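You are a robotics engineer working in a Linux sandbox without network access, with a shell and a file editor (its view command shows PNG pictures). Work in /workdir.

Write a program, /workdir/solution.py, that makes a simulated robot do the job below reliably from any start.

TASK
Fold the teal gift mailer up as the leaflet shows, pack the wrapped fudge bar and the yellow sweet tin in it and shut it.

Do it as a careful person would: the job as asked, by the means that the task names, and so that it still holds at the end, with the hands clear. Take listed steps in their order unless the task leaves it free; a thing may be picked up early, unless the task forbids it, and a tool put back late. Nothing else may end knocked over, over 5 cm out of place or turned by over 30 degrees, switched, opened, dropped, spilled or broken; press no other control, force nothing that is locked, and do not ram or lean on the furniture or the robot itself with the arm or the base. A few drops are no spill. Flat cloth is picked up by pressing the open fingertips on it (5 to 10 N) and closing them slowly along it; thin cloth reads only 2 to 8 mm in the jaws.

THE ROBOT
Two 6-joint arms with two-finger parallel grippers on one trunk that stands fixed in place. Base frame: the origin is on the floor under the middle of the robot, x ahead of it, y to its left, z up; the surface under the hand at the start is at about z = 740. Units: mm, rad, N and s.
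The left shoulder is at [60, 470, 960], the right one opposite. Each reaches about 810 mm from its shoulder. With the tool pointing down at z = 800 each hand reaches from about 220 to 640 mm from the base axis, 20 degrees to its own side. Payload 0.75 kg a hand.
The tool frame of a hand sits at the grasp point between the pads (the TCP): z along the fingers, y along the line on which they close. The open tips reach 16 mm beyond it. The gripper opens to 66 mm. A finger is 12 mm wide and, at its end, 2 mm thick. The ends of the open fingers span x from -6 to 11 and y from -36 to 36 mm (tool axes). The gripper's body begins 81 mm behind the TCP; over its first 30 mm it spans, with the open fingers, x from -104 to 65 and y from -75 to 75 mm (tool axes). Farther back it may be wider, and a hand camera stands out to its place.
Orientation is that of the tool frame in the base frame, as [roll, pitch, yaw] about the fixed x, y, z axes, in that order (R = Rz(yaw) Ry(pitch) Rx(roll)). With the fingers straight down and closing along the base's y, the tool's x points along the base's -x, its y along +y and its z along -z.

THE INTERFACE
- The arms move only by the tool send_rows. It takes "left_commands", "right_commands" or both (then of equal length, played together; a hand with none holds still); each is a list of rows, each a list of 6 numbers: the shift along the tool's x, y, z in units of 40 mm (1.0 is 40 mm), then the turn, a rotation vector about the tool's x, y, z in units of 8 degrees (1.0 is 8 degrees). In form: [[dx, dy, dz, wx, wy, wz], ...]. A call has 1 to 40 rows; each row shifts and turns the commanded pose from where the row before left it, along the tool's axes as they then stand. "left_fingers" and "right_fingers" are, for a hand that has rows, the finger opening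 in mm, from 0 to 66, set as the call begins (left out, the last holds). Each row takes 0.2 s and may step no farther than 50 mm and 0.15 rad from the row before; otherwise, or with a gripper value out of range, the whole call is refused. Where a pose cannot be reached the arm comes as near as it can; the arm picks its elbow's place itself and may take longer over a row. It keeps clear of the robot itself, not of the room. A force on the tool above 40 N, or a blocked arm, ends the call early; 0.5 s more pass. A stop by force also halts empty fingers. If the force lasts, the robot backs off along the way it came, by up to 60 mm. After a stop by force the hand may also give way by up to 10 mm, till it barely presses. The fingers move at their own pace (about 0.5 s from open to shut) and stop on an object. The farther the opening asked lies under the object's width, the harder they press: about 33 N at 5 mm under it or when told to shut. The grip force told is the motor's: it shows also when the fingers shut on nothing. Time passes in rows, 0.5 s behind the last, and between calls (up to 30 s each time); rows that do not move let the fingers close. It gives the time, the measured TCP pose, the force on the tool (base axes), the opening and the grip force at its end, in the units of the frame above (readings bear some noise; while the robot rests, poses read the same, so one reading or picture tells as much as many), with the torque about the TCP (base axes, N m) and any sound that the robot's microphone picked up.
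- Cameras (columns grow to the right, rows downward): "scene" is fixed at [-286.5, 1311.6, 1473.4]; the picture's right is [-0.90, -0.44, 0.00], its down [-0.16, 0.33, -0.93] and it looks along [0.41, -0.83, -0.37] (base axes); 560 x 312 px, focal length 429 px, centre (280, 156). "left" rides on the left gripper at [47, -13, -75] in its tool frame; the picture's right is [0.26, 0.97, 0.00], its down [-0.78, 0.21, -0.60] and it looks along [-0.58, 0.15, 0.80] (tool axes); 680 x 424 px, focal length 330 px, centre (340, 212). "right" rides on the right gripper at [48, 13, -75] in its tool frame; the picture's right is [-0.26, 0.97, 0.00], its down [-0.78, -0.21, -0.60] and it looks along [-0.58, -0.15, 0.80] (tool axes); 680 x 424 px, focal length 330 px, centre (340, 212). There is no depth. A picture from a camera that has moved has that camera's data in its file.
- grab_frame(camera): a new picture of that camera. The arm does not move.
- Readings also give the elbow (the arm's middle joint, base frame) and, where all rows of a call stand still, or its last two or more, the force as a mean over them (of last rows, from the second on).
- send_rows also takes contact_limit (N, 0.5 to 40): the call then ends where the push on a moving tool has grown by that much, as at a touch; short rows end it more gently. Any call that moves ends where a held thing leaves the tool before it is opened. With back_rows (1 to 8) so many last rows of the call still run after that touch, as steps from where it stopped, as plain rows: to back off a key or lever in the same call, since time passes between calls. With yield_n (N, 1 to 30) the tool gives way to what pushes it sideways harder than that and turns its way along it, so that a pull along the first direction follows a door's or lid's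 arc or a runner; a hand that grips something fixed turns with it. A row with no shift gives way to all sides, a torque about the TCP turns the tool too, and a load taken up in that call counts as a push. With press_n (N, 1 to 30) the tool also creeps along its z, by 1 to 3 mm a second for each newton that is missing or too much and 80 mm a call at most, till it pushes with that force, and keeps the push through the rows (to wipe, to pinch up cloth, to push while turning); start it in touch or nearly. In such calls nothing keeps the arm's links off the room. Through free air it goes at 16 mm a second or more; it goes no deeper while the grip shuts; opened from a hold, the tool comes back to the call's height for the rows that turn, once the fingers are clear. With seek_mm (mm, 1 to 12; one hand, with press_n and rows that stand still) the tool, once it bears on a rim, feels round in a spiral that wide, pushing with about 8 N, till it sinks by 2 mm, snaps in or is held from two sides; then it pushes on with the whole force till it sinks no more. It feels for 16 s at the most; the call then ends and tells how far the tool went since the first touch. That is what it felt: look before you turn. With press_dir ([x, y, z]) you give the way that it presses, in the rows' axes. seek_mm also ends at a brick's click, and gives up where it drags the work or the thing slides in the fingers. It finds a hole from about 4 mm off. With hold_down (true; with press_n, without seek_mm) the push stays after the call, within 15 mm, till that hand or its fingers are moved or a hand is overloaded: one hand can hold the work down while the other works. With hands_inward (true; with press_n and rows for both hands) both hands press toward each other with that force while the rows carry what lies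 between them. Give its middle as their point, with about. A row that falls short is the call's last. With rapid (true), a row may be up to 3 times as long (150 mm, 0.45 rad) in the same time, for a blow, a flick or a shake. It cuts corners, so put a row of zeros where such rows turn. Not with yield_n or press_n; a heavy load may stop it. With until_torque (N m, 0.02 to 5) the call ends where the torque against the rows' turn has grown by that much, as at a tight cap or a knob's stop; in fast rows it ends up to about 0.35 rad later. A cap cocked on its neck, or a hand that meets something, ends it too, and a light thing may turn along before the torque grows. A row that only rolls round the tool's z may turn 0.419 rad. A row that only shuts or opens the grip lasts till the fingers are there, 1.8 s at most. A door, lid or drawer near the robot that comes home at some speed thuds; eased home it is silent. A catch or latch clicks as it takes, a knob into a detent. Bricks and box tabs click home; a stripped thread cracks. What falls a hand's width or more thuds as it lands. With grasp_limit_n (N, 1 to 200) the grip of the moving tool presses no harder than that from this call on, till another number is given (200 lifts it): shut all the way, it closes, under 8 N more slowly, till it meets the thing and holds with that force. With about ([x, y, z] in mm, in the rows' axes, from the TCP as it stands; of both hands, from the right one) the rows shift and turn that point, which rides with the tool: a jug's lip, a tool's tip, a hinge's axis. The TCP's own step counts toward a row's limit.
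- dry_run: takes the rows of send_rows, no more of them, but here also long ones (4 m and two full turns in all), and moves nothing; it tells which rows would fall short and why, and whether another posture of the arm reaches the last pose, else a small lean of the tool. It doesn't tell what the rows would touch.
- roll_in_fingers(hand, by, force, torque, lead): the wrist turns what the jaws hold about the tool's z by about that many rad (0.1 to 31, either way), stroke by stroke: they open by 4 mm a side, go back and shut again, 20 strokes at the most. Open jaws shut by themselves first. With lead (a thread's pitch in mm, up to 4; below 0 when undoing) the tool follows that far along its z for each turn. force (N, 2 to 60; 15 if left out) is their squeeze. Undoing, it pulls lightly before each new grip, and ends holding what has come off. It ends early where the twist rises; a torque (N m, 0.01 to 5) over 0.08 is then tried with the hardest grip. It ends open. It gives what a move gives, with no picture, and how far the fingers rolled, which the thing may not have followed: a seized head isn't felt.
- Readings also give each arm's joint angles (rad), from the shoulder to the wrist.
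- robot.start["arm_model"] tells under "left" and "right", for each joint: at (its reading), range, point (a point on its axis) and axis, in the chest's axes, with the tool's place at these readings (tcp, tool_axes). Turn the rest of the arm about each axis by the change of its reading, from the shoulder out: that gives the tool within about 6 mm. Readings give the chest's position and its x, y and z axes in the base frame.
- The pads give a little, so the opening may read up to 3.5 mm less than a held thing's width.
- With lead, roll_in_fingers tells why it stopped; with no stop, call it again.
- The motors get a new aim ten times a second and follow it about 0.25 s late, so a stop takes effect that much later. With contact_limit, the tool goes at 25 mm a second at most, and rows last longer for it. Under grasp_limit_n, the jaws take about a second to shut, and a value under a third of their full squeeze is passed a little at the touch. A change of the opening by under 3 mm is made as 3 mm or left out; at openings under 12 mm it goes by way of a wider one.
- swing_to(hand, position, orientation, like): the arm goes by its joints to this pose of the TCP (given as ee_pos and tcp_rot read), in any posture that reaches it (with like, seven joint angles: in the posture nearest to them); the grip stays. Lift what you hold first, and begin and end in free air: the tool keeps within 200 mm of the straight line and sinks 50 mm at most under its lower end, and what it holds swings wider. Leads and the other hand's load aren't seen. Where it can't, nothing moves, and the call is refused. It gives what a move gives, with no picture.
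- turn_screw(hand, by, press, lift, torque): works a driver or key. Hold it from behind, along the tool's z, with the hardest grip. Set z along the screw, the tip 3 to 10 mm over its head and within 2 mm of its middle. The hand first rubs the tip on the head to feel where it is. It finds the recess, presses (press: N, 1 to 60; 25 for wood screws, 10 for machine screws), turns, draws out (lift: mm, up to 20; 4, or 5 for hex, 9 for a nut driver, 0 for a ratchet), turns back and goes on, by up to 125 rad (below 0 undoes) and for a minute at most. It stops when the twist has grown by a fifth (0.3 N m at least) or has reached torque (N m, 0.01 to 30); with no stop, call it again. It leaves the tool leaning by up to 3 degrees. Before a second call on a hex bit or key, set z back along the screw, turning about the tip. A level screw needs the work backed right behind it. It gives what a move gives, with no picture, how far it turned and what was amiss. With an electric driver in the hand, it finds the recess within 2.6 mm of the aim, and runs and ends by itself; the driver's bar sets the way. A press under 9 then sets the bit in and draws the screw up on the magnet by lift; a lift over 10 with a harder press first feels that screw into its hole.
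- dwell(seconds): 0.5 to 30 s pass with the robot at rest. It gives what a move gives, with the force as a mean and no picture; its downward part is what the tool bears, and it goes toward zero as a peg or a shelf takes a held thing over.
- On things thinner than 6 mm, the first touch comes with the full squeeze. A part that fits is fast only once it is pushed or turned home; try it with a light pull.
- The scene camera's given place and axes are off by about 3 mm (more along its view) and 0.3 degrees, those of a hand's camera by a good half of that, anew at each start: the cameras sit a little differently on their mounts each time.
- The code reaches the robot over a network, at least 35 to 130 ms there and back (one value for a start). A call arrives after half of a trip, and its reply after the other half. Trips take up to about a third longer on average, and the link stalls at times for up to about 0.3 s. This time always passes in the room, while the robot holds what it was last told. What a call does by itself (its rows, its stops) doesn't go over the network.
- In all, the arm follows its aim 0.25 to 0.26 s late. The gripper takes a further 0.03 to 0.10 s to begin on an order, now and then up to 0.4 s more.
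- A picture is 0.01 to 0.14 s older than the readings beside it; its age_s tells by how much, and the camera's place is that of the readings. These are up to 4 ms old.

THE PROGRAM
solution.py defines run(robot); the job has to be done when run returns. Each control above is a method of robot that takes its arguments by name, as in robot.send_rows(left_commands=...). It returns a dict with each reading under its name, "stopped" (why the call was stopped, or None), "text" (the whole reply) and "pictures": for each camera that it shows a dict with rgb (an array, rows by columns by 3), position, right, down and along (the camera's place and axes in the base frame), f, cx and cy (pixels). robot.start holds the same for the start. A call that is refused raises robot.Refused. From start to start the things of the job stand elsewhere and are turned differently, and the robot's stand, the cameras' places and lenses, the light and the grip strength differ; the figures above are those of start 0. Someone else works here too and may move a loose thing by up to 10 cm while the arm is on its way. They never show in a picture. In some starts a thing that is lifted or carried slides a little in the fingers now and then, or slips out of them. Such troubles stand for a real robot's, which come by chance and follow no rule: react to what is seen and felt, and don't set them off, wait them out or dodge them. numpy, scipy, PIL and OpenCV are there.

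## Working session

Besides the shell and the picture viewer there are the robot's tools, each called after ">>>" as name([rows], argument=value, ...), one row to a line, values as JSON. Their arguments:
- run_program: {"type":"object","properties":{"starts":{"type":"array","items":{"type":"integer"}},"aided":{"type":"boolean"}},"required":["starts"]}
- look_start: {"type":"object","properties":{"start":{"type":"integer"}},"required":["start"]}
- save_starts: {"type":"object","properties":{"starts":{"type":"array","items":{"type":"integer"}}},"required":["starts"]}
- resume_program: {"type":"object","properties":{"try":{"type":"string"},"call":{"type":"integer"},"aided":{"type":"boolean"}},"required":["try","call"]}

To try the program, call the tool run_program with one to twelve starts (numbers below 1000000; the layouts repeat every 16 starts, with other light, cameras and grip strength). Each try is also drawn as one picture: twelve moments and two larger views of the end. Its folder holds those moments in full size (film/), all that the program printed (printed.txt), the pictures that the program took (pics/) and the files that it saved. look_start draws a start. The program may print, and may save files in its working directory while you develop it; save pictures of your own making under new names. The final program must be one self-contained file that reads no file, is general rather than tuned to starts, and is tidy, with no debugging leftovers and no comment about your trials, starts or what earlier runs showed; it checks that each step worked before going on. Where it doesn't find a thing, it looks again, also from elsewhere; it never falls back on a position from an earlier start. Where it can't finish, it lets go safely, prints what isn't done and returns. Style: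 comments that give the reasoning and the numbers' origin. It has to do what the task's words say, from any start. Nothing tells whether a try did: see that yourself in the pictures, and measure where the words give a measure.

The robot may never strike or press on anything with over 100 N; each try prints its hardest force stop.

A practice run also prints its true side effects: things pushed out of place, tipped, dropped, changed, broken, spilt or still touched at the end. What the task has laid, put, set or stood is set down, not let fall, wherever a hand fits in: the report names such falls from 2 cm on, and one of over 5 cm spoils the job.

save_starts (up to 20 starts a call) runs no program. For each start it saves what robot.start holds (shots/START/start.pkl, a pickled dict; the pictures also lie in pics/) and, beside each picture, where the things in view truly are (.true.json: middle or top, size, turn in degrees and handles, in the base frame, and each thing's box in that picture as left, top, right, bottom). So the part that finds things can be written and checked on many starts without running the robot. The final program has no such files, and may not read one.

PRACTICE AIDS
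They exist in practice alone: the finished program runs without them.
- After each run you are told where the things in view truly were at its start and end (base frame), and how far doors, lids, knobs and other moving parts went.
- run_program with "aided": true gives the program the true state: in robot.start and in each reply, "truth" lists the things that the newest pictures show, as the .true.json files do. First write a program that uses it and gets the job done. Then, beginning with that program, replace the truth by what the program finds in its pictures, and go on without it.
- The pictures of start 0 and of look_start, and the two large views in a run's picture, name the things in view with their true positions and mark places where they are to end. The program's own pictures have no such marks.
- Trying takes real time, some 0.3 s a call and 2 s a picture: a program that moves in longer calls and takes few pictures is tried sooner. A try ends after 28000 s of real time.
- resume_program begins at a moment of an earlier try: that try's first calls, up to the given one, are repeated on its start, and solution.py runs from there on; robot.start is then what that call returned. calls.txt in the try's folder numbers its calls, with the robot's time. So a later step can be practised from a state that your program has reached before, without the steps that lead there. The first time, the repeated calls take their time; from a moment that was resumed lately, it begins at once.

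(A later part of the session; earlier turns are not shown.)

View /workdir/v/a.png

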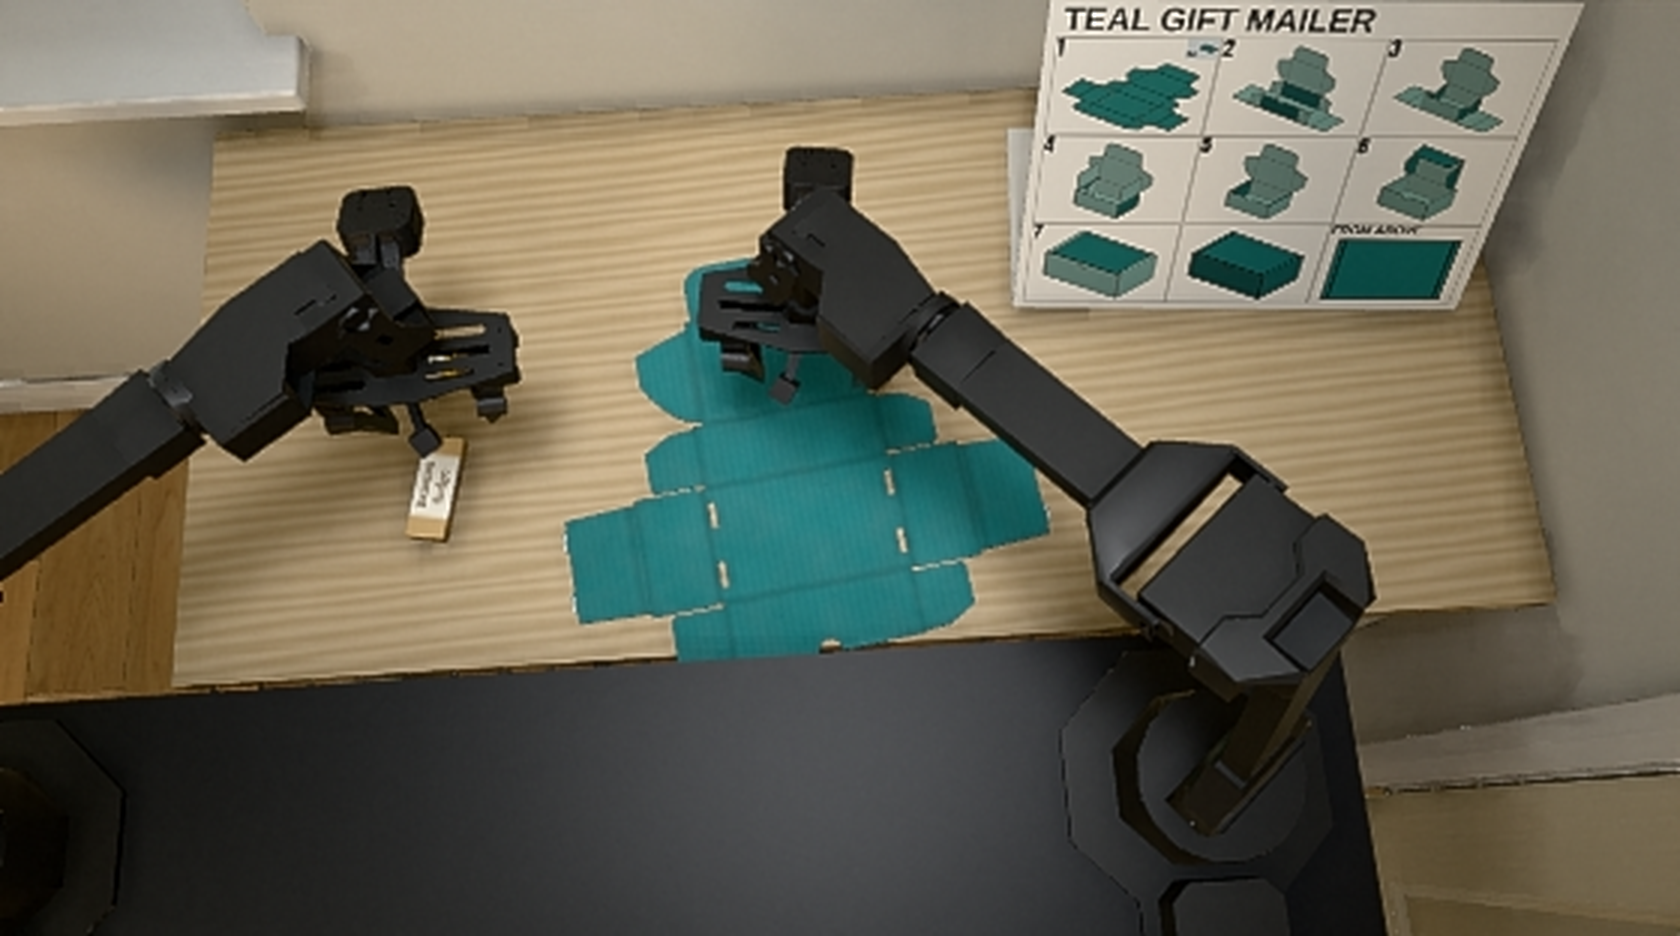

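```bash
cd /workdir; cat > solution.py <<'E'
import numpy as np, pickle
from scipy.spatial.transform import Rotation as Rot
from PIL import Image
def Rm(rpy): return Rot.from_euler('xyz',rpy).as_matrix()
DOWN=np.diag([-1.,1,-1])
def rz(d): return Rot.from_euler('z',d,degrees=True).as_matrix()
def ry(d): return Rot.from_euler('y',d,degrees=True).as_matrix()
def rx(d): return Rot.from_euler('x',d,degrees=True).as_matrix()
def rows(p0,R0,p1,R1,step=30,ang=0.1):
    w=Rot.from_matrix(R0.T@R1).as_rotvec()
    n=int(max(1,np.ceil(np.linalg.norm(p1-p0)/step),np.ceil(np.linalg.norm(w)/ang)))
    out=[];R=R0
    for i in range(n):
        out.append(list(R.T@(p1-p0)/n/40)+list(w/n/np.radians(8)))
        R=R@Rot.from_rotvec(w/n).as_matrix()
    return out
def run(robot):
    r=robot.start
    print(r.keys())
    log=[]
    def go(h,p,R,**k):
        nonlocal r
        p=np.array(p,float)
        p0=np.array(r[h+'_ee_pos']);R0=Rm(r[h+'_tcp_rot'])
        r=robot.send_rows(**{h+'_commands':rows(p0,R0,p,R)},**k)
        print(h,'aim',p,'got',r[h+'_ee_pos'],'rot err',np.degrees(Rot.from_matrix(R.T@Rm(r[h+'_tcp_rot'])).as_rotvec()).round(1),r['stopped'],r['t'],list(r.get('pictures',{})))
        log.append(r)
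    def pic(c):
        x=robot.grab_frame(camera=c); log.append(x); return x
    go('right',[380,-560,1000],ry(-25)@DOWN,right_fingers=66)
    print(r['text'])
    x=pic('right'); print(x['text']); print(x.keys())
    r=robot.send_rows(right_commands=[[0]*6]*3); print(r['text'])
    r=robot.send_rows(right_commands=[[0]*6]*3); print(r['right_ee_pos'])
    r=robot.send_rows(right_commands=[[0]*6]*3); print(r['right_ee_pos'])
    go('right',[420,-500,960],ry(-25)@DOWN); pic('right')
    go('right',[420,-600,960],ry(-25)@DOWN); pic('right')
    go('right',[420,-700,960],ry(-25)@DOWN); pic('right')
    go('right',[400,-700,890],ry(-25)@DOWN); pic('right')
    go('right',[400,-600,890],ry(-25)@DOWN); pic('right')
    go('right',[400,-500,890],ry(-25)@DOWN); pic('right')
    go('right',[350,-300,1000],DOWN);
    go('right',[300,-176,1000],ry(30)@DOWN); pic('right')
    go('right',[300,-176,900],ry(30)@DOWN); pic('right')
    go('right',[270,-176,900],ry(0)@DOWN); pic('right')
    go('right',[270,-176,900],ry(0)@DOWN,right_fingers=0); pic('right')
    pic('scene')
    pickle.dump(log,open('log.pkl','wb'))
E
```

```text
(no output)
```

>>> run_program(starts=[5], aided=true)

```text
start 5: the program ran to its end; ended at 23 s after 27 calls; force stops 0; side effects: none; picture: runs/003_start5/film.png
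truly, at the start (base frame, mm): teal gift mailer middle [304.0, -176.0, 741.0], turned -82.0 degrees; wrapped fudge bar middle [360.0, 157.0, 749.0], turned -10.0 degrees; teal gift mailer inside top [308.0, -176.0, 743.0], turned -82.0 degrees; yellow sweet tin middle [486.0, 172.0, 749.0], turned 43.0 degrees; teal gift mailer back wall middle [387.0, -165.0, 741.0], turned to -0.0 degrees (shut 90.0, open 0.0); teal gift mailer right back ear middle [400.0, -273.0, 741.0], turned to 0.0 degrees (shut 90.0, open 0.0); teal gift mailer lid middle [469.0, -155.0, 741.0], turned to -0.0 degrees (shut 90.0, open 0.0); teal gift mailer right outer wall middle [319.0, -294.0, 741.0], turned to -0.0 degrees (shut 90.0, open 0.0); teal gift mailer left back ear middle [371.0, -58.0, 741.0], turned to 0.0 degrees (shut 90.0, open 0.0); teal gift mailer right lid wing middle [482.0, -253.0, 741.0], turned to 0.0 degrees (shut 90.0, open 0.0); teal gift mailer left inner wall middle [279.0, 8.0, 741.0], turned to 0.0 degrees (shut 90.0, open 0.0); teal gift mailer right wall top middle [324.0, -328.0, 741.0], turned to 0.0 degrees (shut 90.0, open 0.0); teal gift mailer front wall middle [221.0, -187.0, 741.0], turned to 0.0 degrees (shut 90.0, open 0.0); teal gift mailer left outer wall middle [288.0, -59.0, 741.0], turned to -0.0 degrees (shut 90.0, open 0.0); teal gift mailer left lid wing middle [456.0, -56.0, 741.0], turned to 0.0 degrees (shut 90.0, open 0.0); teal gift mailer left wall top middle [284.0, -25.0, 741.0], turned to 0.0 degrees (shut 90.0, open 0.0)
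truly, at the end (base frame, mm): teal gift mailer middle [304.0, -176.0, 741.0], turned -82.0 degrees; wrapped fudge bar middle [360.0, 157.0, 749.0], turned -10.0 degrees; teal gift mailer inside top [308.0, -176.0, 743.0], turned -82.0 degrees; yellow sweet tin middle [486.0, 172.0, 749.0], turned 43.0 degrees; teal gift mailer front wall middle [221.0, -187.0, 741.0], turned to 0.0 degrees (shut 90.0, open 0.0); teal gift mailer left front ear middle [208.0, -80.0, 741.0], turned to -0.0 degrees (shut 90.0, open 0.0); teal gift mailer back wall middle [387.0, -165.0, 741.0], turned to -0.0 degrees (shut 90.0, open 0.0); teal gift mailer left outer wall middle [288.0, -59.0, 741.0], turned to -0.0 degrees (shut 90.0, open 0.0); teal gift mailer right front ear middle [236.0, -295.0, 741.0], turned to -0.0 degrees (shut 90.0, open 0.0); teal gift mailer right outer wall middle [319.0, -294.0, 741.0], turned to -0.0 degrees (shut 90.0, open 0.0); teal gift mailer left wall top middle [284.0, -25.0, 741.0], turned to 0.0 degrees (shut 90.0, open 0.0); teal gift mailer left back ear middle [371.0, -58.0, 741.0], turned to 0.0 degrees (shut 90.0, open 0.0); teal gift mailer right wall top middle [324.0, -328.0, 741.0], turned to 0.0 degrees (shut 90.0, open 0.0); teal gift mailer right back ear middle [400.0, -273.0, 741.0], turned to 0.0 degrees (shut 90.0, open 0.0); teal gift mailer left inner wall middle [279.0, 8.0, 741.0], turned to 0.0 degrees (shut 90.0, open 0.0); teal gift mailer right inner wall middle [328.0, -361.0, 741.0], turned to 0.0 degrees (shut 90.0, open 0.0)
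truly, parts that move: teal gift mailer back wall turns from 90 (shut) to 0 (open) degrees: -0 at the start, -0 to -0 on the way, -0 at the end; teal gift mailer right back ear turns from 90 (shut) to 0 (open) degrees: 0 at the start, 0 to 0 on the way, 0 at the end; teal gift mailer lid turns from 90 (shut) to 0 (open) degrees: -0 at the start, -0 to -0 on the way, -0 at the end; teal gift mailer right outer wall turns from 90 (shut) to 0 (open) degrees: -0 at the start, -0 to -0 on the way, -0 at the end; teal gift mailer left back ear turns from 90 (shut) to 0 (open) degrees: 0 at the start, 0 to 0 on the way, 0 at the end; teal gift mailer right lid wing turns from 90 (shut) to 0 (open) degrees: 0 at the start, 0 to 0 on the way, 0 at the end; teal gift mailer left inner wall turns from 90 (shut) to 0 (open) degrees: 0 at the start, 0 to 0 on the way, 0 at the end; teal gift mailer right wall top turns from 90 (shut) to 0 (open) degrees: 0 at the start, 0 to 0 on the way, 0 at the end
0.944, 0.468, 0.0, 1.103, 0.0, 1.595, 0.937]
left_elbow: [170.9, 317.9, 1200.9]
right_ee_pos: [380.2, -557.4, 1000.0]
right_tcp_rot: [3.124, 0.438, 3.138]
right_ft_force: [-0.1, 0.4, 2.4]
right_torque: [0.05, 0.14, -0.03]
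right_opening: 66.0
right_grip_force: 0.0
right_joint angles: [-0.368, -0.314, 0.0, 2.166, 0.216, 0.897, -0.469]
right_elbow: [26.1, -457.2, 1264.0]
right joints allow a turn about the tool's z of: [3.491, -2.443]
chest position: [0.1, -0.1, 960.0]
chest axes: [[1.0, 0.0, 0.0], [0.0, 1.0, 0.0], [0.0, 0.0, 1.0]]
taken
dict_keys(['stopped', 'text', 'taken', 'truth', 'pictures'])
t: 4.4
left_ee_pos: [344.0, 78.8, 1001.4]
left_tcp_rot: [3.12, -0.014, 3.136]
left_ft_force: [-0.2, 1.9, -0.9]
left_mean force: [-1.35, 1.66, -1.0]
left_torque: [-0.09, 0.01, -0.05]
left_opening: 66.0
left_grip_force: 0.2
left_joint angles: [0.944, 0.468, 0.0, 1.103, -0.002, 1.595, 0.937]
left_elbow: [170.9, 317.9, 1200.9]
right_ee_pos: [380.6, -556.9, 1000.1]
right_tcp_rot: [3.121, 0.44, 3.137]
right_ft_force: [-1.3, 1.1, 2.4]
right_mean force: [-0.43, 1.19, 2.78]
right_torque: [0.04, 0.13, 0.0]
right_opening: 66.0
right_grip_force: 0.1
right_joint angles: [-0.368, -0.314, 0.0, 2.166, 0.22, 0.895, -0.473]
right_elbow: [26.1, -457.2, 1264.0]
right joints allow a turn about the tool's z of: [3.491, -2.443]
chest position: [0.1, -0.1, 960.0]
chest axes: [[1.0, 0.0, 0.0], [0.0, 1.0, 0.0], [0.0, 0.0, 1.0]]
[380.6, -556.9, 999.9]
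[380.5, -556.9, 999.8]
right aim [ 420. -500.  960.] got [419.9, -505.3, 959.7] rot err [0.  0.3 0.3] None 7.8 []
right aim [ 420. -600.  960.] got [415.2, -593.4, 956.0] rot err [-0.2  0.4  0.1] None 9.2 []
right aim [ 420. -700.  960.] got [423.4, -697.8, 960.6] rot err [-0.4  0.1  0.1] None 10.7 []
right aim [ 400. -700.  890.] got [403.0, -704.0, 895.8] rot err [ 0.1 -0.7 -0.5] None 11.9 []
right aim [ 400. -600.  890.] got [400.0, -602.6, 883.4] rot err [-0.2  0.5  0.4] None 13.3 []
right aim [ 400. -500.  890.] got [399.6, -499.0, 889.6] rot err [0.7 0.3 0. ] None 14.7 []
right aim [ 350. -300. 1000.] got [346.5, -305.8, 996.9] rot err [ 0.7 -0.5 -0.2] None 16.9 []
right aim [ 300. -176. 1000.] got [302.0, -175.2, 1000.9] rot err [ 0.2 -0.4 -0. ] None 18.7 []
right aim [ 300. -176.  900.] got [302.4, -171.5, 906.9] rot err [-0.4 -0.5  0.2] None 20.1 []
right aim [ 270. -176.  900.] got [267.6, -176.0, 891.2] rot err [ 0.8  1.3 -0.3] None 21.9 []
right aim [ 270. -176.  900.] got [270.5, -176.4, 900.3] rot err [-0.1 -0.4  0.1] None 22.7 []
```

```bash
cd /workdir; ls runs/003_start5 runs/003_start5/pics runs/003_start5/film; head -c 1500 runs/003_start5/printed.txt; cat runs/003_start5/calls.txt | cut -c1-150 | head; cat > tools/mont.py <<'E'
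import sys
from PIL import Image, ImageDraw
# mont.py out cols scale [rot] files...
out=sys.argv[1]; cols=int(sys.argv[2]); sc=float(sys.argv[3]); fs=sys.argv[4:]
ims=[]
for f in fs:
    im=Image.open(f).convert('RGB')
    if ('_left' in f or '_right' in f) and 'film' not in f: im=im.rotate(180)
    im=im.resize((int(im.width*sc),int(im.height*sc)),Image.LANCZOS)
    ImageDraw.Draw(im).text((3,3),f.split('/')[-1],fill=(255,0,0))
    ims.append(im)
w=max(i.width for i in ims);h=max(i.height for i in ims)
M=Image.new('RGB',(w*cols,h*((len(ims)+cols-1)//cols)))
for i,im in enumerate(ims): M.paste(im,((i%cols)*w,(i//cols)*h))
M.save(out)
E
python3 tools/mont.py v/a.png 3 1 $(ls runs/003_start5/pics/*right.png | tail -n +2 | head -6)
```

```text
runs/003_start5:
calls.txt
film
film.png
log.pkl
pics
printed.txt
solution.py

runs/003_start5/film:
00_0s.png
01_6s.png
02_6s.png
03_11s.png
04_11s.png
05_17s.png
06_17s.png
07_22s.png
08_22s.png
09_23s.png
10_23s.png
11_23s.png

runs/003_start5/pics:
000_left.json
000_left.png
000_right.json
000_right.png
000_scene.json
000_scene.png
002_right.json
002_right.png
008_right.json
008_right.png
010_right.json
010_right.png
013_right.json
013_right.png
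015_right.json
015_right.png
017_right.json
017_right.png
019_right.json
019_right.png
023_right.json
023_right.png
025_right.json
025_right.png
027_right.json
027_right.png
030_right.json
030_right.png
031_scene.json
031_scene.png
dict_keys(['stopped', 'text', 't', 'left_ee_pos', 'left_tcp_rot', 'left_ft_force', 'left_torque', 'left_opening', 'left_grip_force', 'left_joint angles', 'left_elbow', 'right_ee_pos', 'right_tcp_rot', 'right_ft_force', 'right_torque', 'right_opening', 'right_grip_force', 'right_joint angles', 'right_elbow', 'chest position', 'chest axes', 'truth', 'pictures', 'arm_model'])
right aim [ 380. -560. 1000.] got [380.2, -557.4, 1000.0] rot err [-0.9 -0.1  0.2] None 3.2 []
t: 3.2
left_ee_pos: [344.0, 78.8, 1001.3]
left_tcp_rot: [3.12, -0.014, 3.136]
left_ft_force: [-1.1, 2.0, -0.3]
left_torque: [-0.06, -0.02, 0.0]
left_opening: 66.0
left_grip_force: 0.1
left_joint angles: [0.944, 0.468, 0.0, 1.103, 0.0, 1.595, 0.937]
left_elbow: [170.9, 317.9, 1200.9]
right_ee_pos: [380.2, -557.4, 1000.0]
right_tcp_rot: [3.124, 0.438, 3.138]
right_ft_force: [-0.1, 0.4, 2.4]
right_torque: [0.05, 0.14, -0.03]
right_opening: 66.0
right_grip_force: 0.0
right_joint angles: [-0.368, -0.314, 0.0, 2.166, 0.216, 0.897, -0.469]
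right_elbow: [26.1, -457.2, 1264.0]
right joints allow a turn about the tool's z of: [3.491, -2.443]
chest position: [0.1, -0.1, 960.0]
chest axes: [[1.0, 0.0, 0.0], [0.0, 1.0, 0.0], [0.0, 0.0, 1.0]]
taken
dict_keys(['stopped', 'text', 'taken', 'truth', 'pictures'])
t: 4.4
left_ee_pos: [344.0, 78.8, 1001.4]
left_tcp_rot: [3.12, -0.014, 3.136]
left_ft_force: [-0.2, 1.9, -0.9]
left_mean force: [-1.35, 1.66, -1.0]
left_torque: [-0.09, 0.01, -0.05]
left_opening: 66.0
left_grip_force: 0.2
l1 3.2 s send_rows
2 3.2 s grab_frame
3 4.4 s send_rows
4 5.5 s send_rows
5 6.7 s send_rows
6 7.8 s send_rows
7 7.9 s grab_frame
8 9.2 s send_rows
9 9.3 s grab_frame
10 10.7 s send_rows
```

View /workdir/v/a.png

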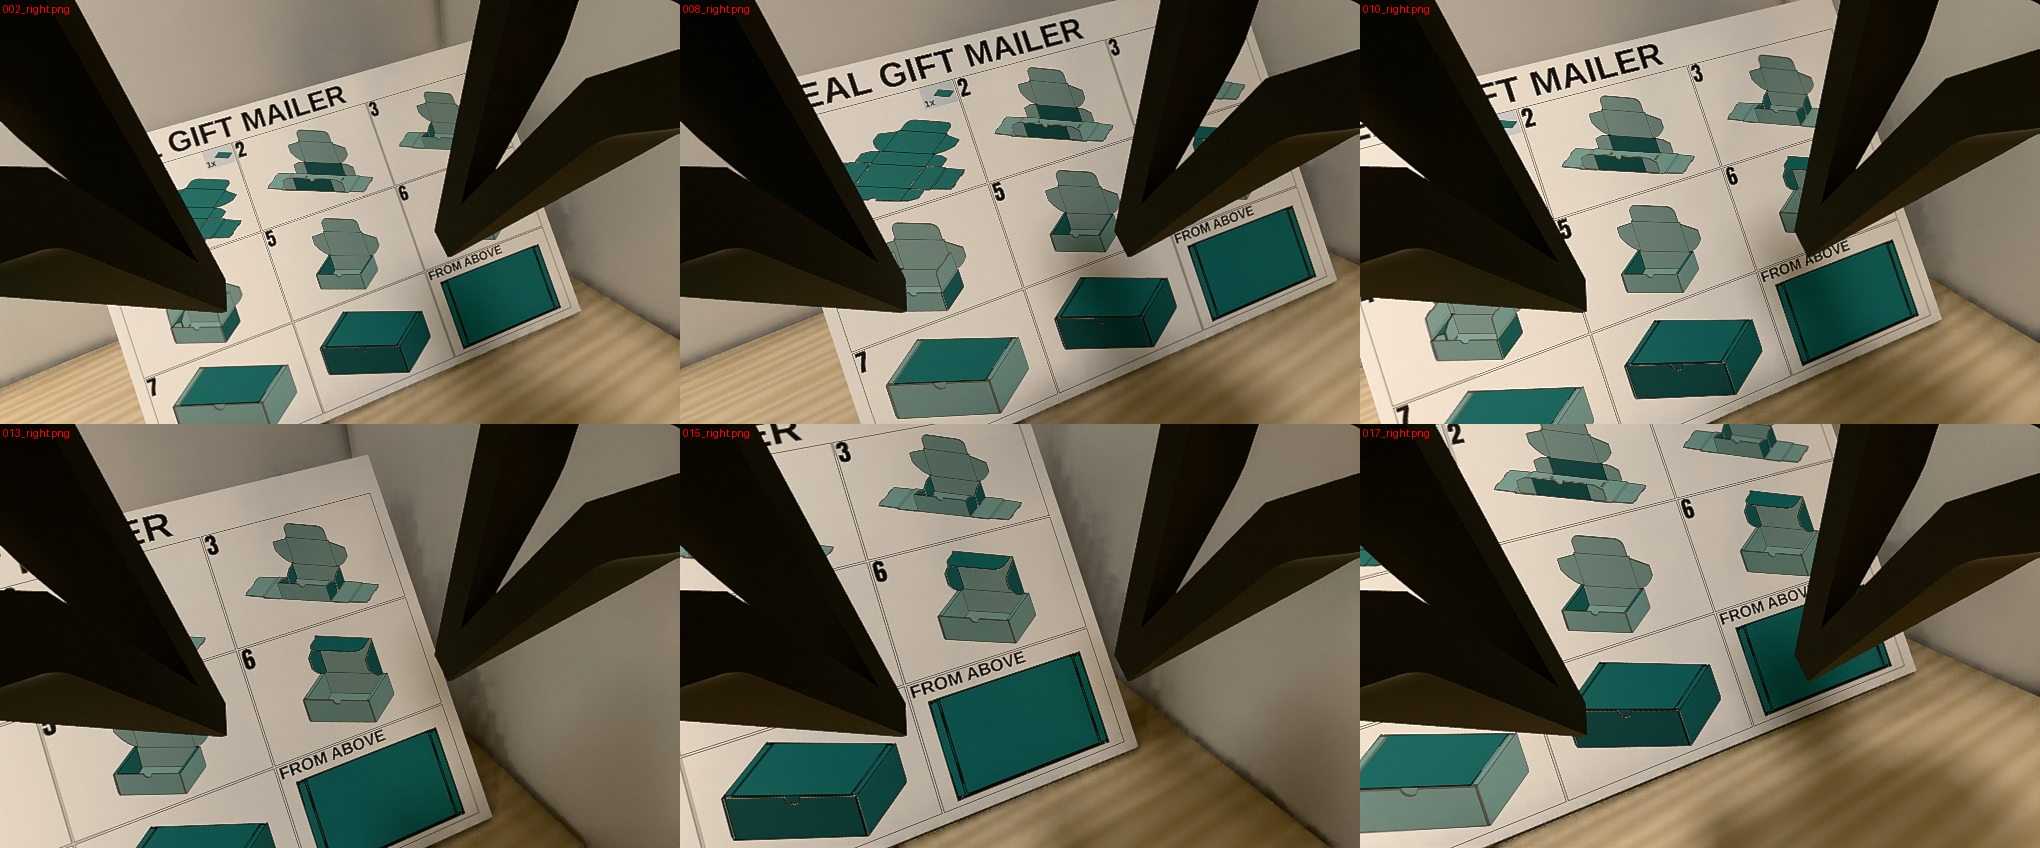

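```bash
cd /workdir; python3 - <<'E'
from PIL import Image
def c(f,b): return Image.open('runs/003_start5/pics/'+f).rotate(180).crop(b).resize((600,450),Image.LANCZOS)
ims=[c('010_right.png',(190,80,350,200)),c('013_right.png',(235,85,395,205)),c('010_right.png',(0,260,160,380)),c('017_right.png',(170,100,330,220)),c('015_right.png',(230,115,390,235)),c('015_right.png',(30,280,230,430))]
M=Image.new('RGB',(1800,900))
for i,im in enumerate(ims): M.paste(im,((i%3)*600,(i//3)*450))
M.save('v/a.png')
E
python3 tools/mont.py v/b.png 2 1.3 runs/003_start5/pics/0{23,25,27,30}_right.png
```

```text
(no output)
```

View /workdir/v/a.png

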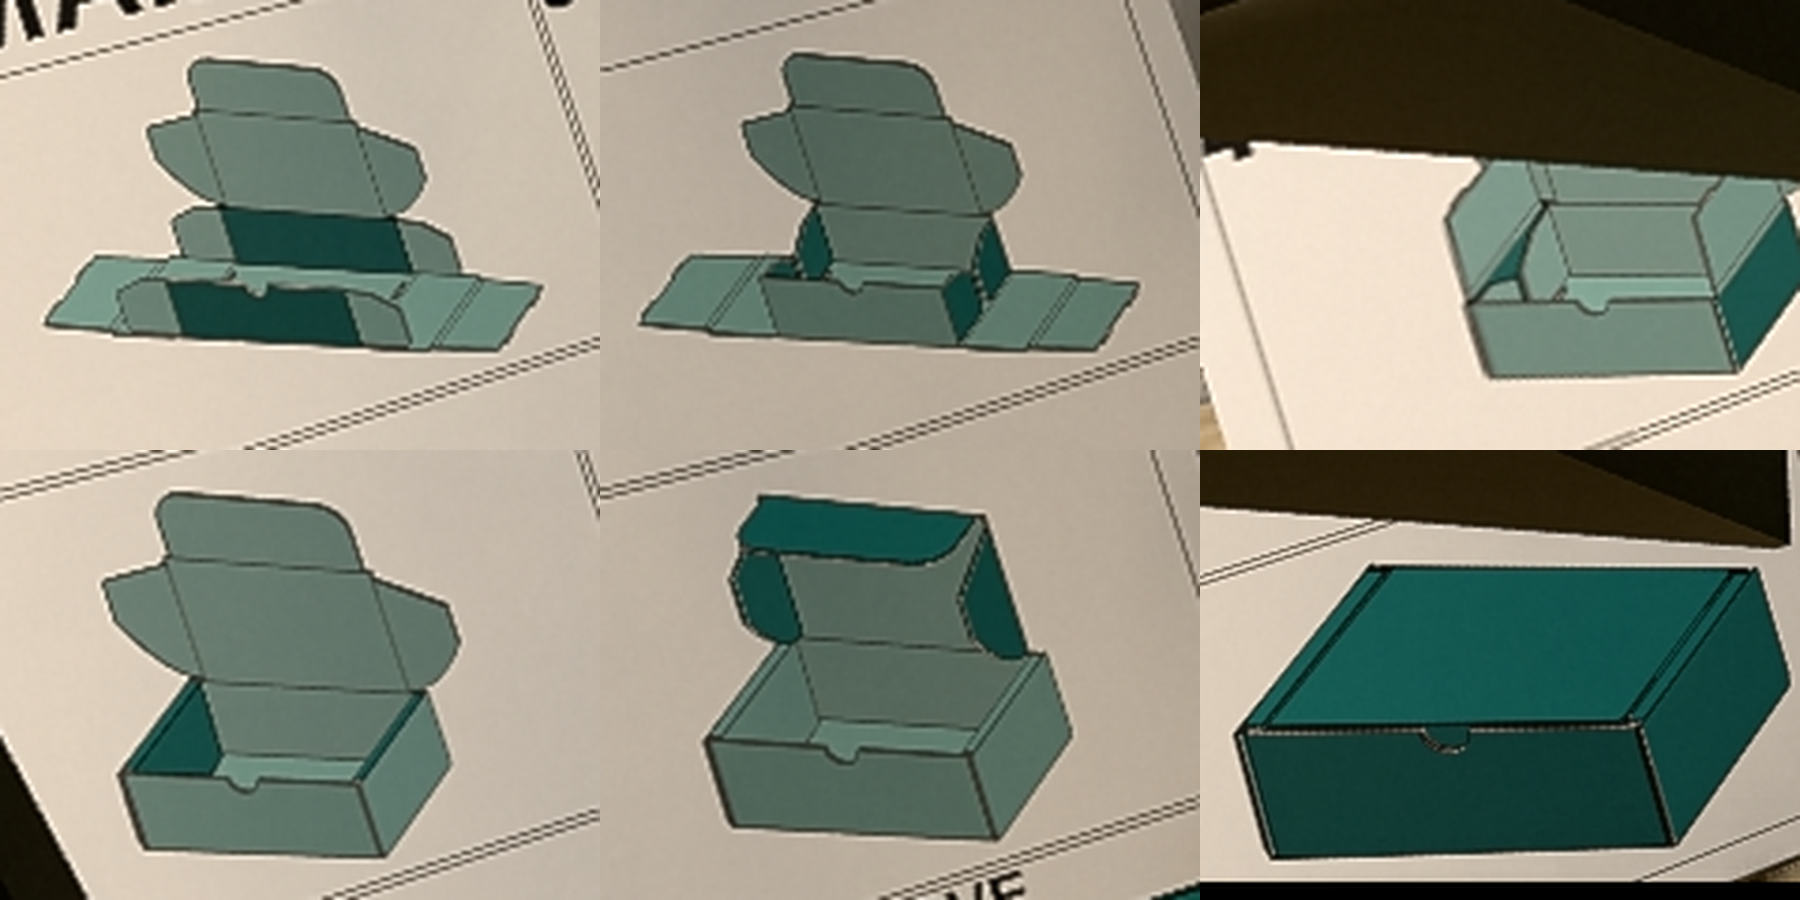

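View /workdir/v/b.png

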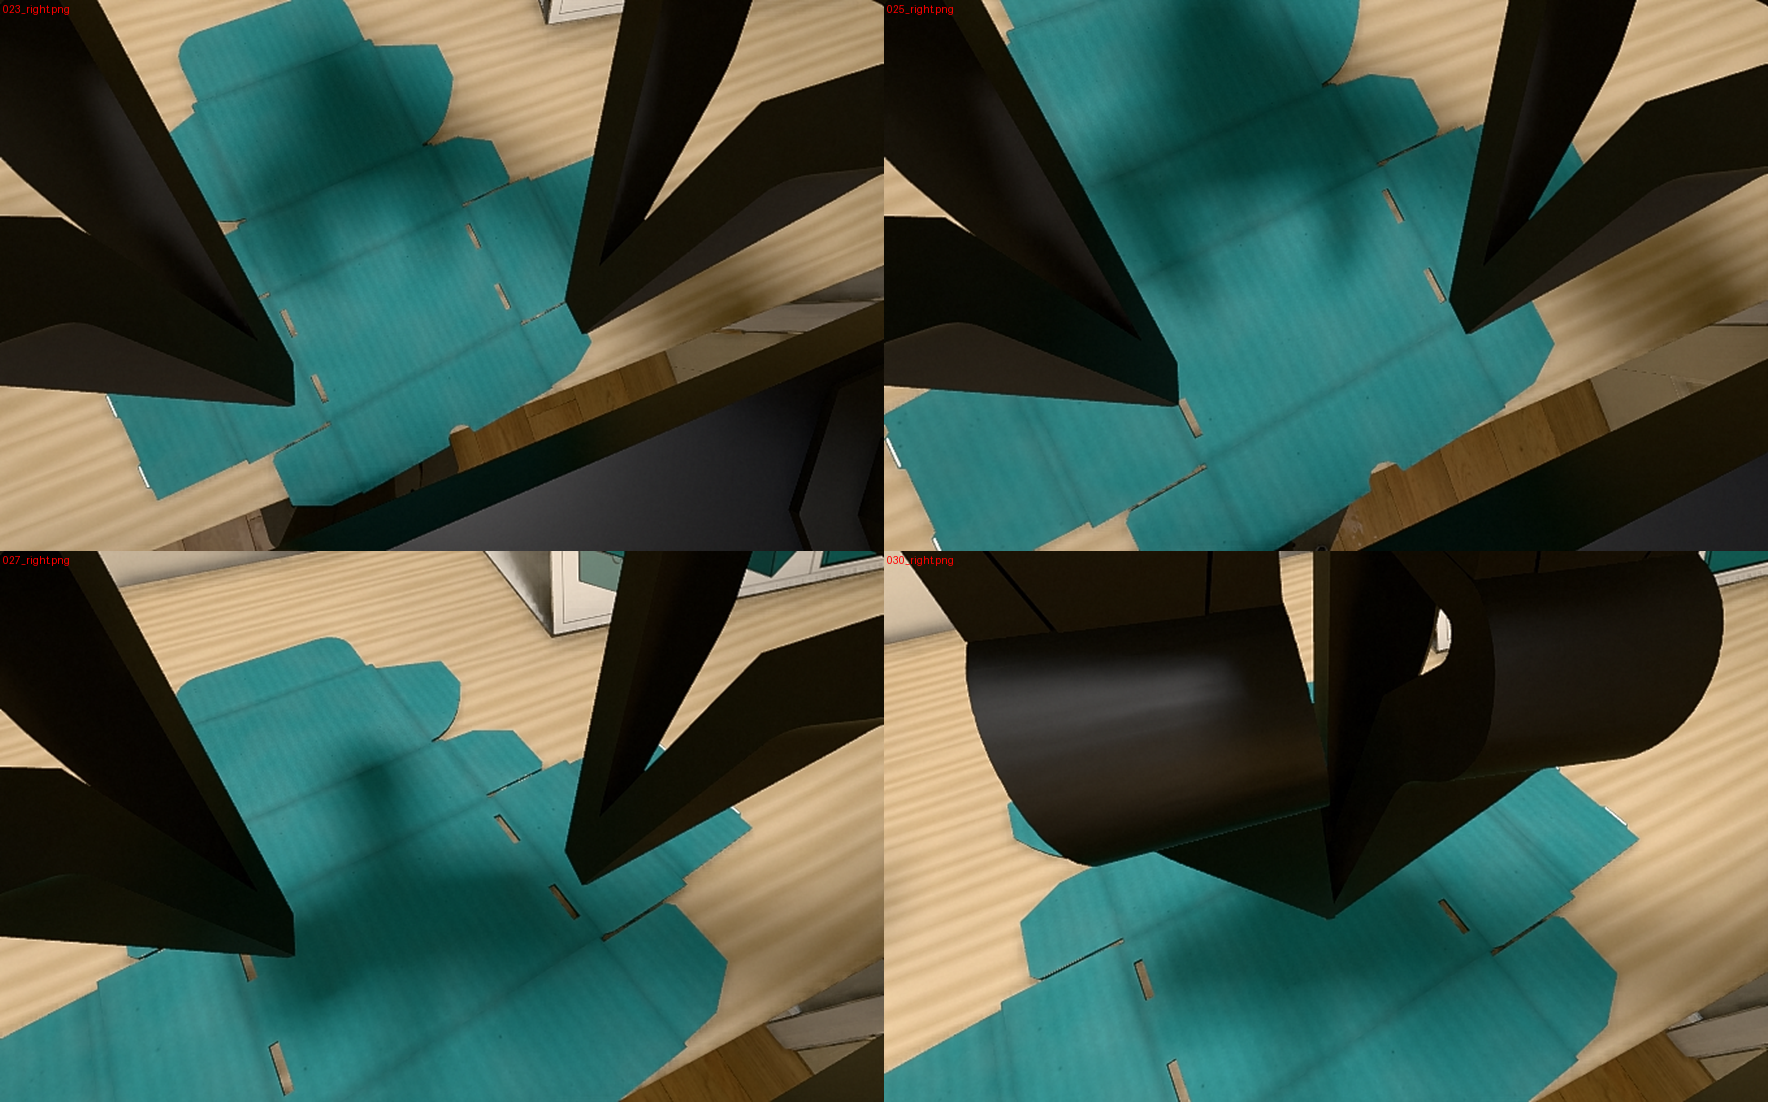

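```bash
cd /workdir; cat > tools/geo.py <<'E'
import json,numpy as np,collections
acc=collections.defaultdict(list)
for s in range(16):
    T={}
    for c in ['scene','right','left']:
        for t in json.load(open(f'shots/{s}/pics/000_{c}.true.json'))['things']: T[t['name']]=t
    m=T['teal gift mailer']; c=np.array(m['centre'][:2])
    # refine yaw from symmetric pairs
    a=np.radians(m['yaw']+90)
    R=np.array([[np.cos(a),np.sin(a)],[-np.sin(a),np.cos(a)]])
    for n,t in T.items():
        if 'pivot' in t:
            n=n.replace('teal gift mailer ','')
            sg=-1 if n.startswith('right') else 1
            n=n.replace('right ','').replace('left ','')
            for k in ['centre','pivot']:
                acc[n,k].append(R@(np.array(t[k][:2])-c)*[1,sg])
            if 'handles' in t: acc[n,'handle'].append(R@(np.array(t['handles'][0][:2])-c)*[1,sg])
for k in sorted(acc): print(k,np.mean(acc[k],0).round(1),len(acc[k]))
E
python3 tools/geo.py
python3 - <<'E'
import pickle,numpy as np,cv2
L=pickle.load(open('/workdir/runs/003_start5/log.pkl','rb'))
P=[l['pictures']['right'] for l in L if 'pictures' in l and 'right' in l['pictures']]
S=[l['pictures']['scene'] for l in L if 'pictures' in l and 'scene' in l['pictures']]
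a=np.radians(8);c=np.array([304,-176.])
def ortho(p,k=2):
    X,Y=np.meshgrid(np.arange(300,-140,-1/k),np.arange(240,-240,-1/k),indexing='ij')
    W=np.stack([c[0]+np.cos(a)*X-np.sin(a)*Y,c[1]+np.sin(a)*X+np.cos(a)*Y,X*0+742],-1)-p['position']
    z=W@p['along'];u=W@p['right']/z*p['f']+p['cx']-.5;v=W@p['down']/z*p['f']+p['cy']-.5
    return cv2.remap(p['rgb'],u.astype('f4'),v.astype('f4'),cv2.INTER_CUBIC)
cv2.imwrite('/workdir/v/a.png',np.hstack([ortho(S[0]),ortho(P[7])])[...,::-1])
E
```

```text
('back ear', 'centre') [ 82.4 108.5] 31
('back ear', 'handle') [ 78.5 126.5] 31
('back ear', 'pivot') [84.7 85. ] 31
('back wall', 'centre') [84.1 -0.3] 16
('back wall', 'pivot') [53.3 -0.2] 16
('front ear', 'centre') [-82.6 108.4] 22
('front ear', 'handle') [-78.7 126.4] 22
('front ear', 'pivot') [-84.8  84.8] 22
('front wall', 'centre') [-83.8   0. ] 13
('front wall', 'pivot') [-53.6  -0. ] 13
('inner wall', 'centre') [1.000e-01 1.861e+02] 22
('inner wall', 'handle') [1.000e-01 2.084e+02] 22
('inner wall', 'pivot') [1.000e-01 1.561e+02] 22
('lid', 'centre') [166.3  -0.3] 10
('lid', 'pivot') [114.1  -0.4] 10
('lid wing', 'centre') [166.6  99.2] 18
('lid wing', 'handle') [177.3 120.9] 18
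('lid wing', 'pivot') [164.6  76.7] 18
('outer wall', 'centre') [-1.00e-01  1.19e+02] 31
('outer wall', 'pivot') [-0.2 88.3] 31
('tuck flap', 'centre') [ 2.447e+02 -2.000e-01] 2
('tuck flap', 'handle') [ 2.638e+02 -2.000e-01] 2
('tuck flap', 'pivot') [217.6  -0.5] 2
('wall top', 'centre') [ -0.  152.8] 27
('wall top', 'pivot') [-1.000e-01  1.493e+02] 27
```

View /workdir/v/a.png

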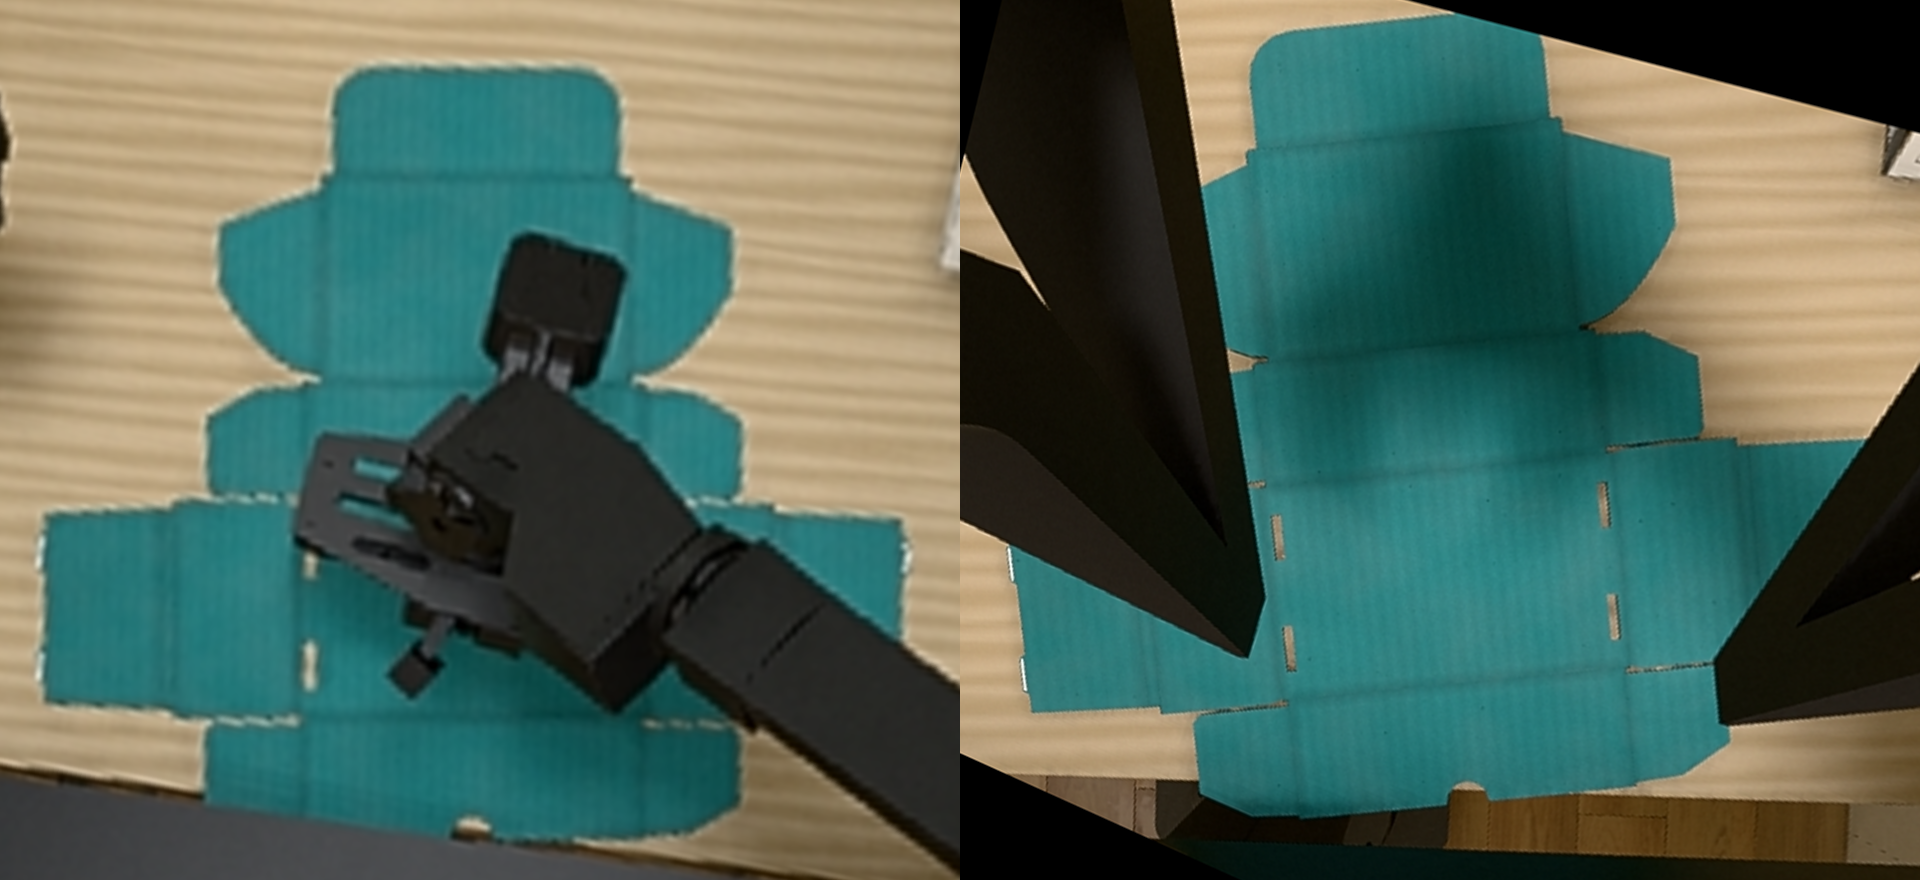

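```bash
cd /workdir; mkdir -p src; cat > src/kin.py <<'E'
import numpy as np
from scipy.spatial.transform import Rotation as Rot
def Rm(rpy): return Rot.from_euler('xyz',rpy).as_matrix()
DOWN=np.diag([-1.,1,-1])
def rz(d): return Rot.from_euler('z',d,degrees=True).as_matrix()
def ry(d): return Rot.from_euler('y',d,degrees=True).as_matrix()
def rx(d): return Rot.from_euler('x',d,degrees=True).as_matrix()
def rv(w):
    t=np.linalg.norm(w)
    if t<1e-12: return np.eye(3)
    k=w/t; K=np.array([[0,-k[2],k[1]],[k[2],0,-k[0]],[-k[1],k[0],0]])
    return np.eye(3)+np.sin(t)*K+(1-np.cos(t))*K@K
def logr(R): return Rot.from_matrix(R).as_rotvec()
IDX=[0,1,3,4,5,6]
class Chain:
    def __init__(s,start,h):
        m=start['arm_model'][h]; c=np.array(start['chest position']); A=np.array(start['chest axes']).T
        s.at=np.array(m['at'])[IDX]; s.rng=np.array(m['range'])[IDX]
        s.pt=np.array(m['point'])[IDX]@A.T+c; ax=np.array(m['axis'])[IDX]@A.T; s.ax=ax/np.linalg.norm(ax,axis=1)[:,None]
        s.p=A@np.array(m['tcp'])+c; s.R=Rot.from_matrix(A@np.array(m['tool_axes']).T).as_matrix()
    def fk(s,q):
        R=np.eye(3);t=np.zeros(3);P=[];A=[]
        for i in range(6):
            P.append(R@s.pt[i]+t);A.append(R@s.ax[i])
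            Q=rv(s.ax[i]*(q[i]-s.at[i])); t=R@(s.pt[i]-Q@s.pt[i])+t; R=R@Q
        return R@s.p+t,R@s.R,np.array(P),np.array(A)
    def ik(s,p,R,q):
        q=np.array(q,float)
        for it in range(60):
            p0,R0,P,A=s.fk(q)
            e=np.r_[p-p0,200*logr(R@R0.T)]
            if np.linalg.norm(e)<.05: break
            J=np.vstack([np.cross(A,p0-P).T,200*A.T])
            d=np.linalg.solve(J.T@J+25*np.eye(6),J.T@e)
            q=np.clip(q+d*min(1,.3/np.abs(d).max()),s.rng[:,0],s.rng[:,1])
        return q,np.linalg.norm(e)
def rows(p0,R0,p1,R1,step=30,ang=0.1):
    w=logr(R0.T@R1)
    n=int(max(1,np.ceil(np.linalg.norm(p1-p0)/step),np.ceil(np.linalg.norm(w)/ang)))
    out=[];R=R0
    for i in range(n):
        out.append(list(R.T@(p1-p0)/n/40)+list(w/n/np.radians(8)))
        R=R@rv(w/n)
    return out
E
cat src/kin.py > solution.py; cat >> solution.py <<'E'
import pickle,time
def run(robot):
    r=robot.start; log=[r]
    ch={h:Chain(r,h) for h in ('left','right')}
    m=[t for t in r['truth'] if t['name']=='teal gift mailer'][0] if isinstance(r['truth'],list) else [t for t in r['truth']['things'] if t['name']=='teal gift mailer'][0]
    c=np.array(m['centre'])
    for i in range(12):
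        r=robot.send_rows(right_commands=[[0,1/40,0,0,0,0]]); print(r['right_ee_pos'],r['t'])
    for i in range(12):
        r=robot.send_rows(right_commands=[[0,-1/40,0,0,0,0]]); print(r['right_ee_pos'],r['t'])
    print(robot.dry_run(right_commands=[[0,0,0,0,0,0],[-10,0,0,0,0,0]]))
    def go(h,p,R,**k):
        nonlocal r
        p=np.array(p,float)
        p0=np.array(r[h+'_ee_pos']);R0=Rm(r[h+'_tcp_rot'])
        rr=rows(p0,R0,p,R,40,.13)
        r=robot.send_rows(**{h+'_commands':rr+[[0]*6]*2},**k)
        if r['stopped']: print(r['stopped'])
    rng=np.random.default_rng(1)
    for h,o in (('right','left'),('left','right')):
        sg=1 if h=='left' else -1
        go(o,[330,-sg*420,1100],DOWN)
        q=np.array(r[h+'_joint angles'])[IDX]
        n=0
        while n<26:
            R=rz(rng.uniform(-100,100))@ry(rng.uniform(-25,50))@rx(rng.uniform(-35,35))@DOWN
            al=R@np.array([-.58,sg*.15,.8])
            if al[2]>-.55: continue
            tgt=c+np.r_[rng.uniform(-20,80),rng.uniform(-40,40),0]
            cam=tgt-al*rng.uniform(220,380)
            p=cam-R@np.array([47,-sg*13,-75])
            if p[2]<860 or p[0]<230 or (p[0]>430 and p[1]<-280) or p[0]>560: continue
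            p0=np.array(r[h+'_ee_pos']);R0=Rm(r[h+'_tcp_rot']); qq=q; ok=True
            w=logr(R0.T@R)
            if np.linalg.norm(w)>2.0: continue
            for u in np.linspace(.1,1,10):
                qq,e=ch[h].ik(p0+(p-p0)*u,R0@rv(w*u),qq)
                P=ch[h].fk(qq)[2]
                if e>.5 or abs(qq[4])<.3 or P[4][2]<930 or np.any(np.abs(qq[[3,5]])>2.8) or qq[2]<.3: ok=False;break
            if not ok: continue
            go(h,p,R); q=np.array(r[h+'_joint angles'])[IDX]
            x=robot.grab_frame(camera=h); log.append(dict(h=h,r=r,pic=x['pictures'][h],aim=(p,R))); n+=1
        go(h,[330,sg*200,1050],DOWN)
    pickle.dump(log,open('log.pkl','wb'))
E
```

```text
(no output)
```

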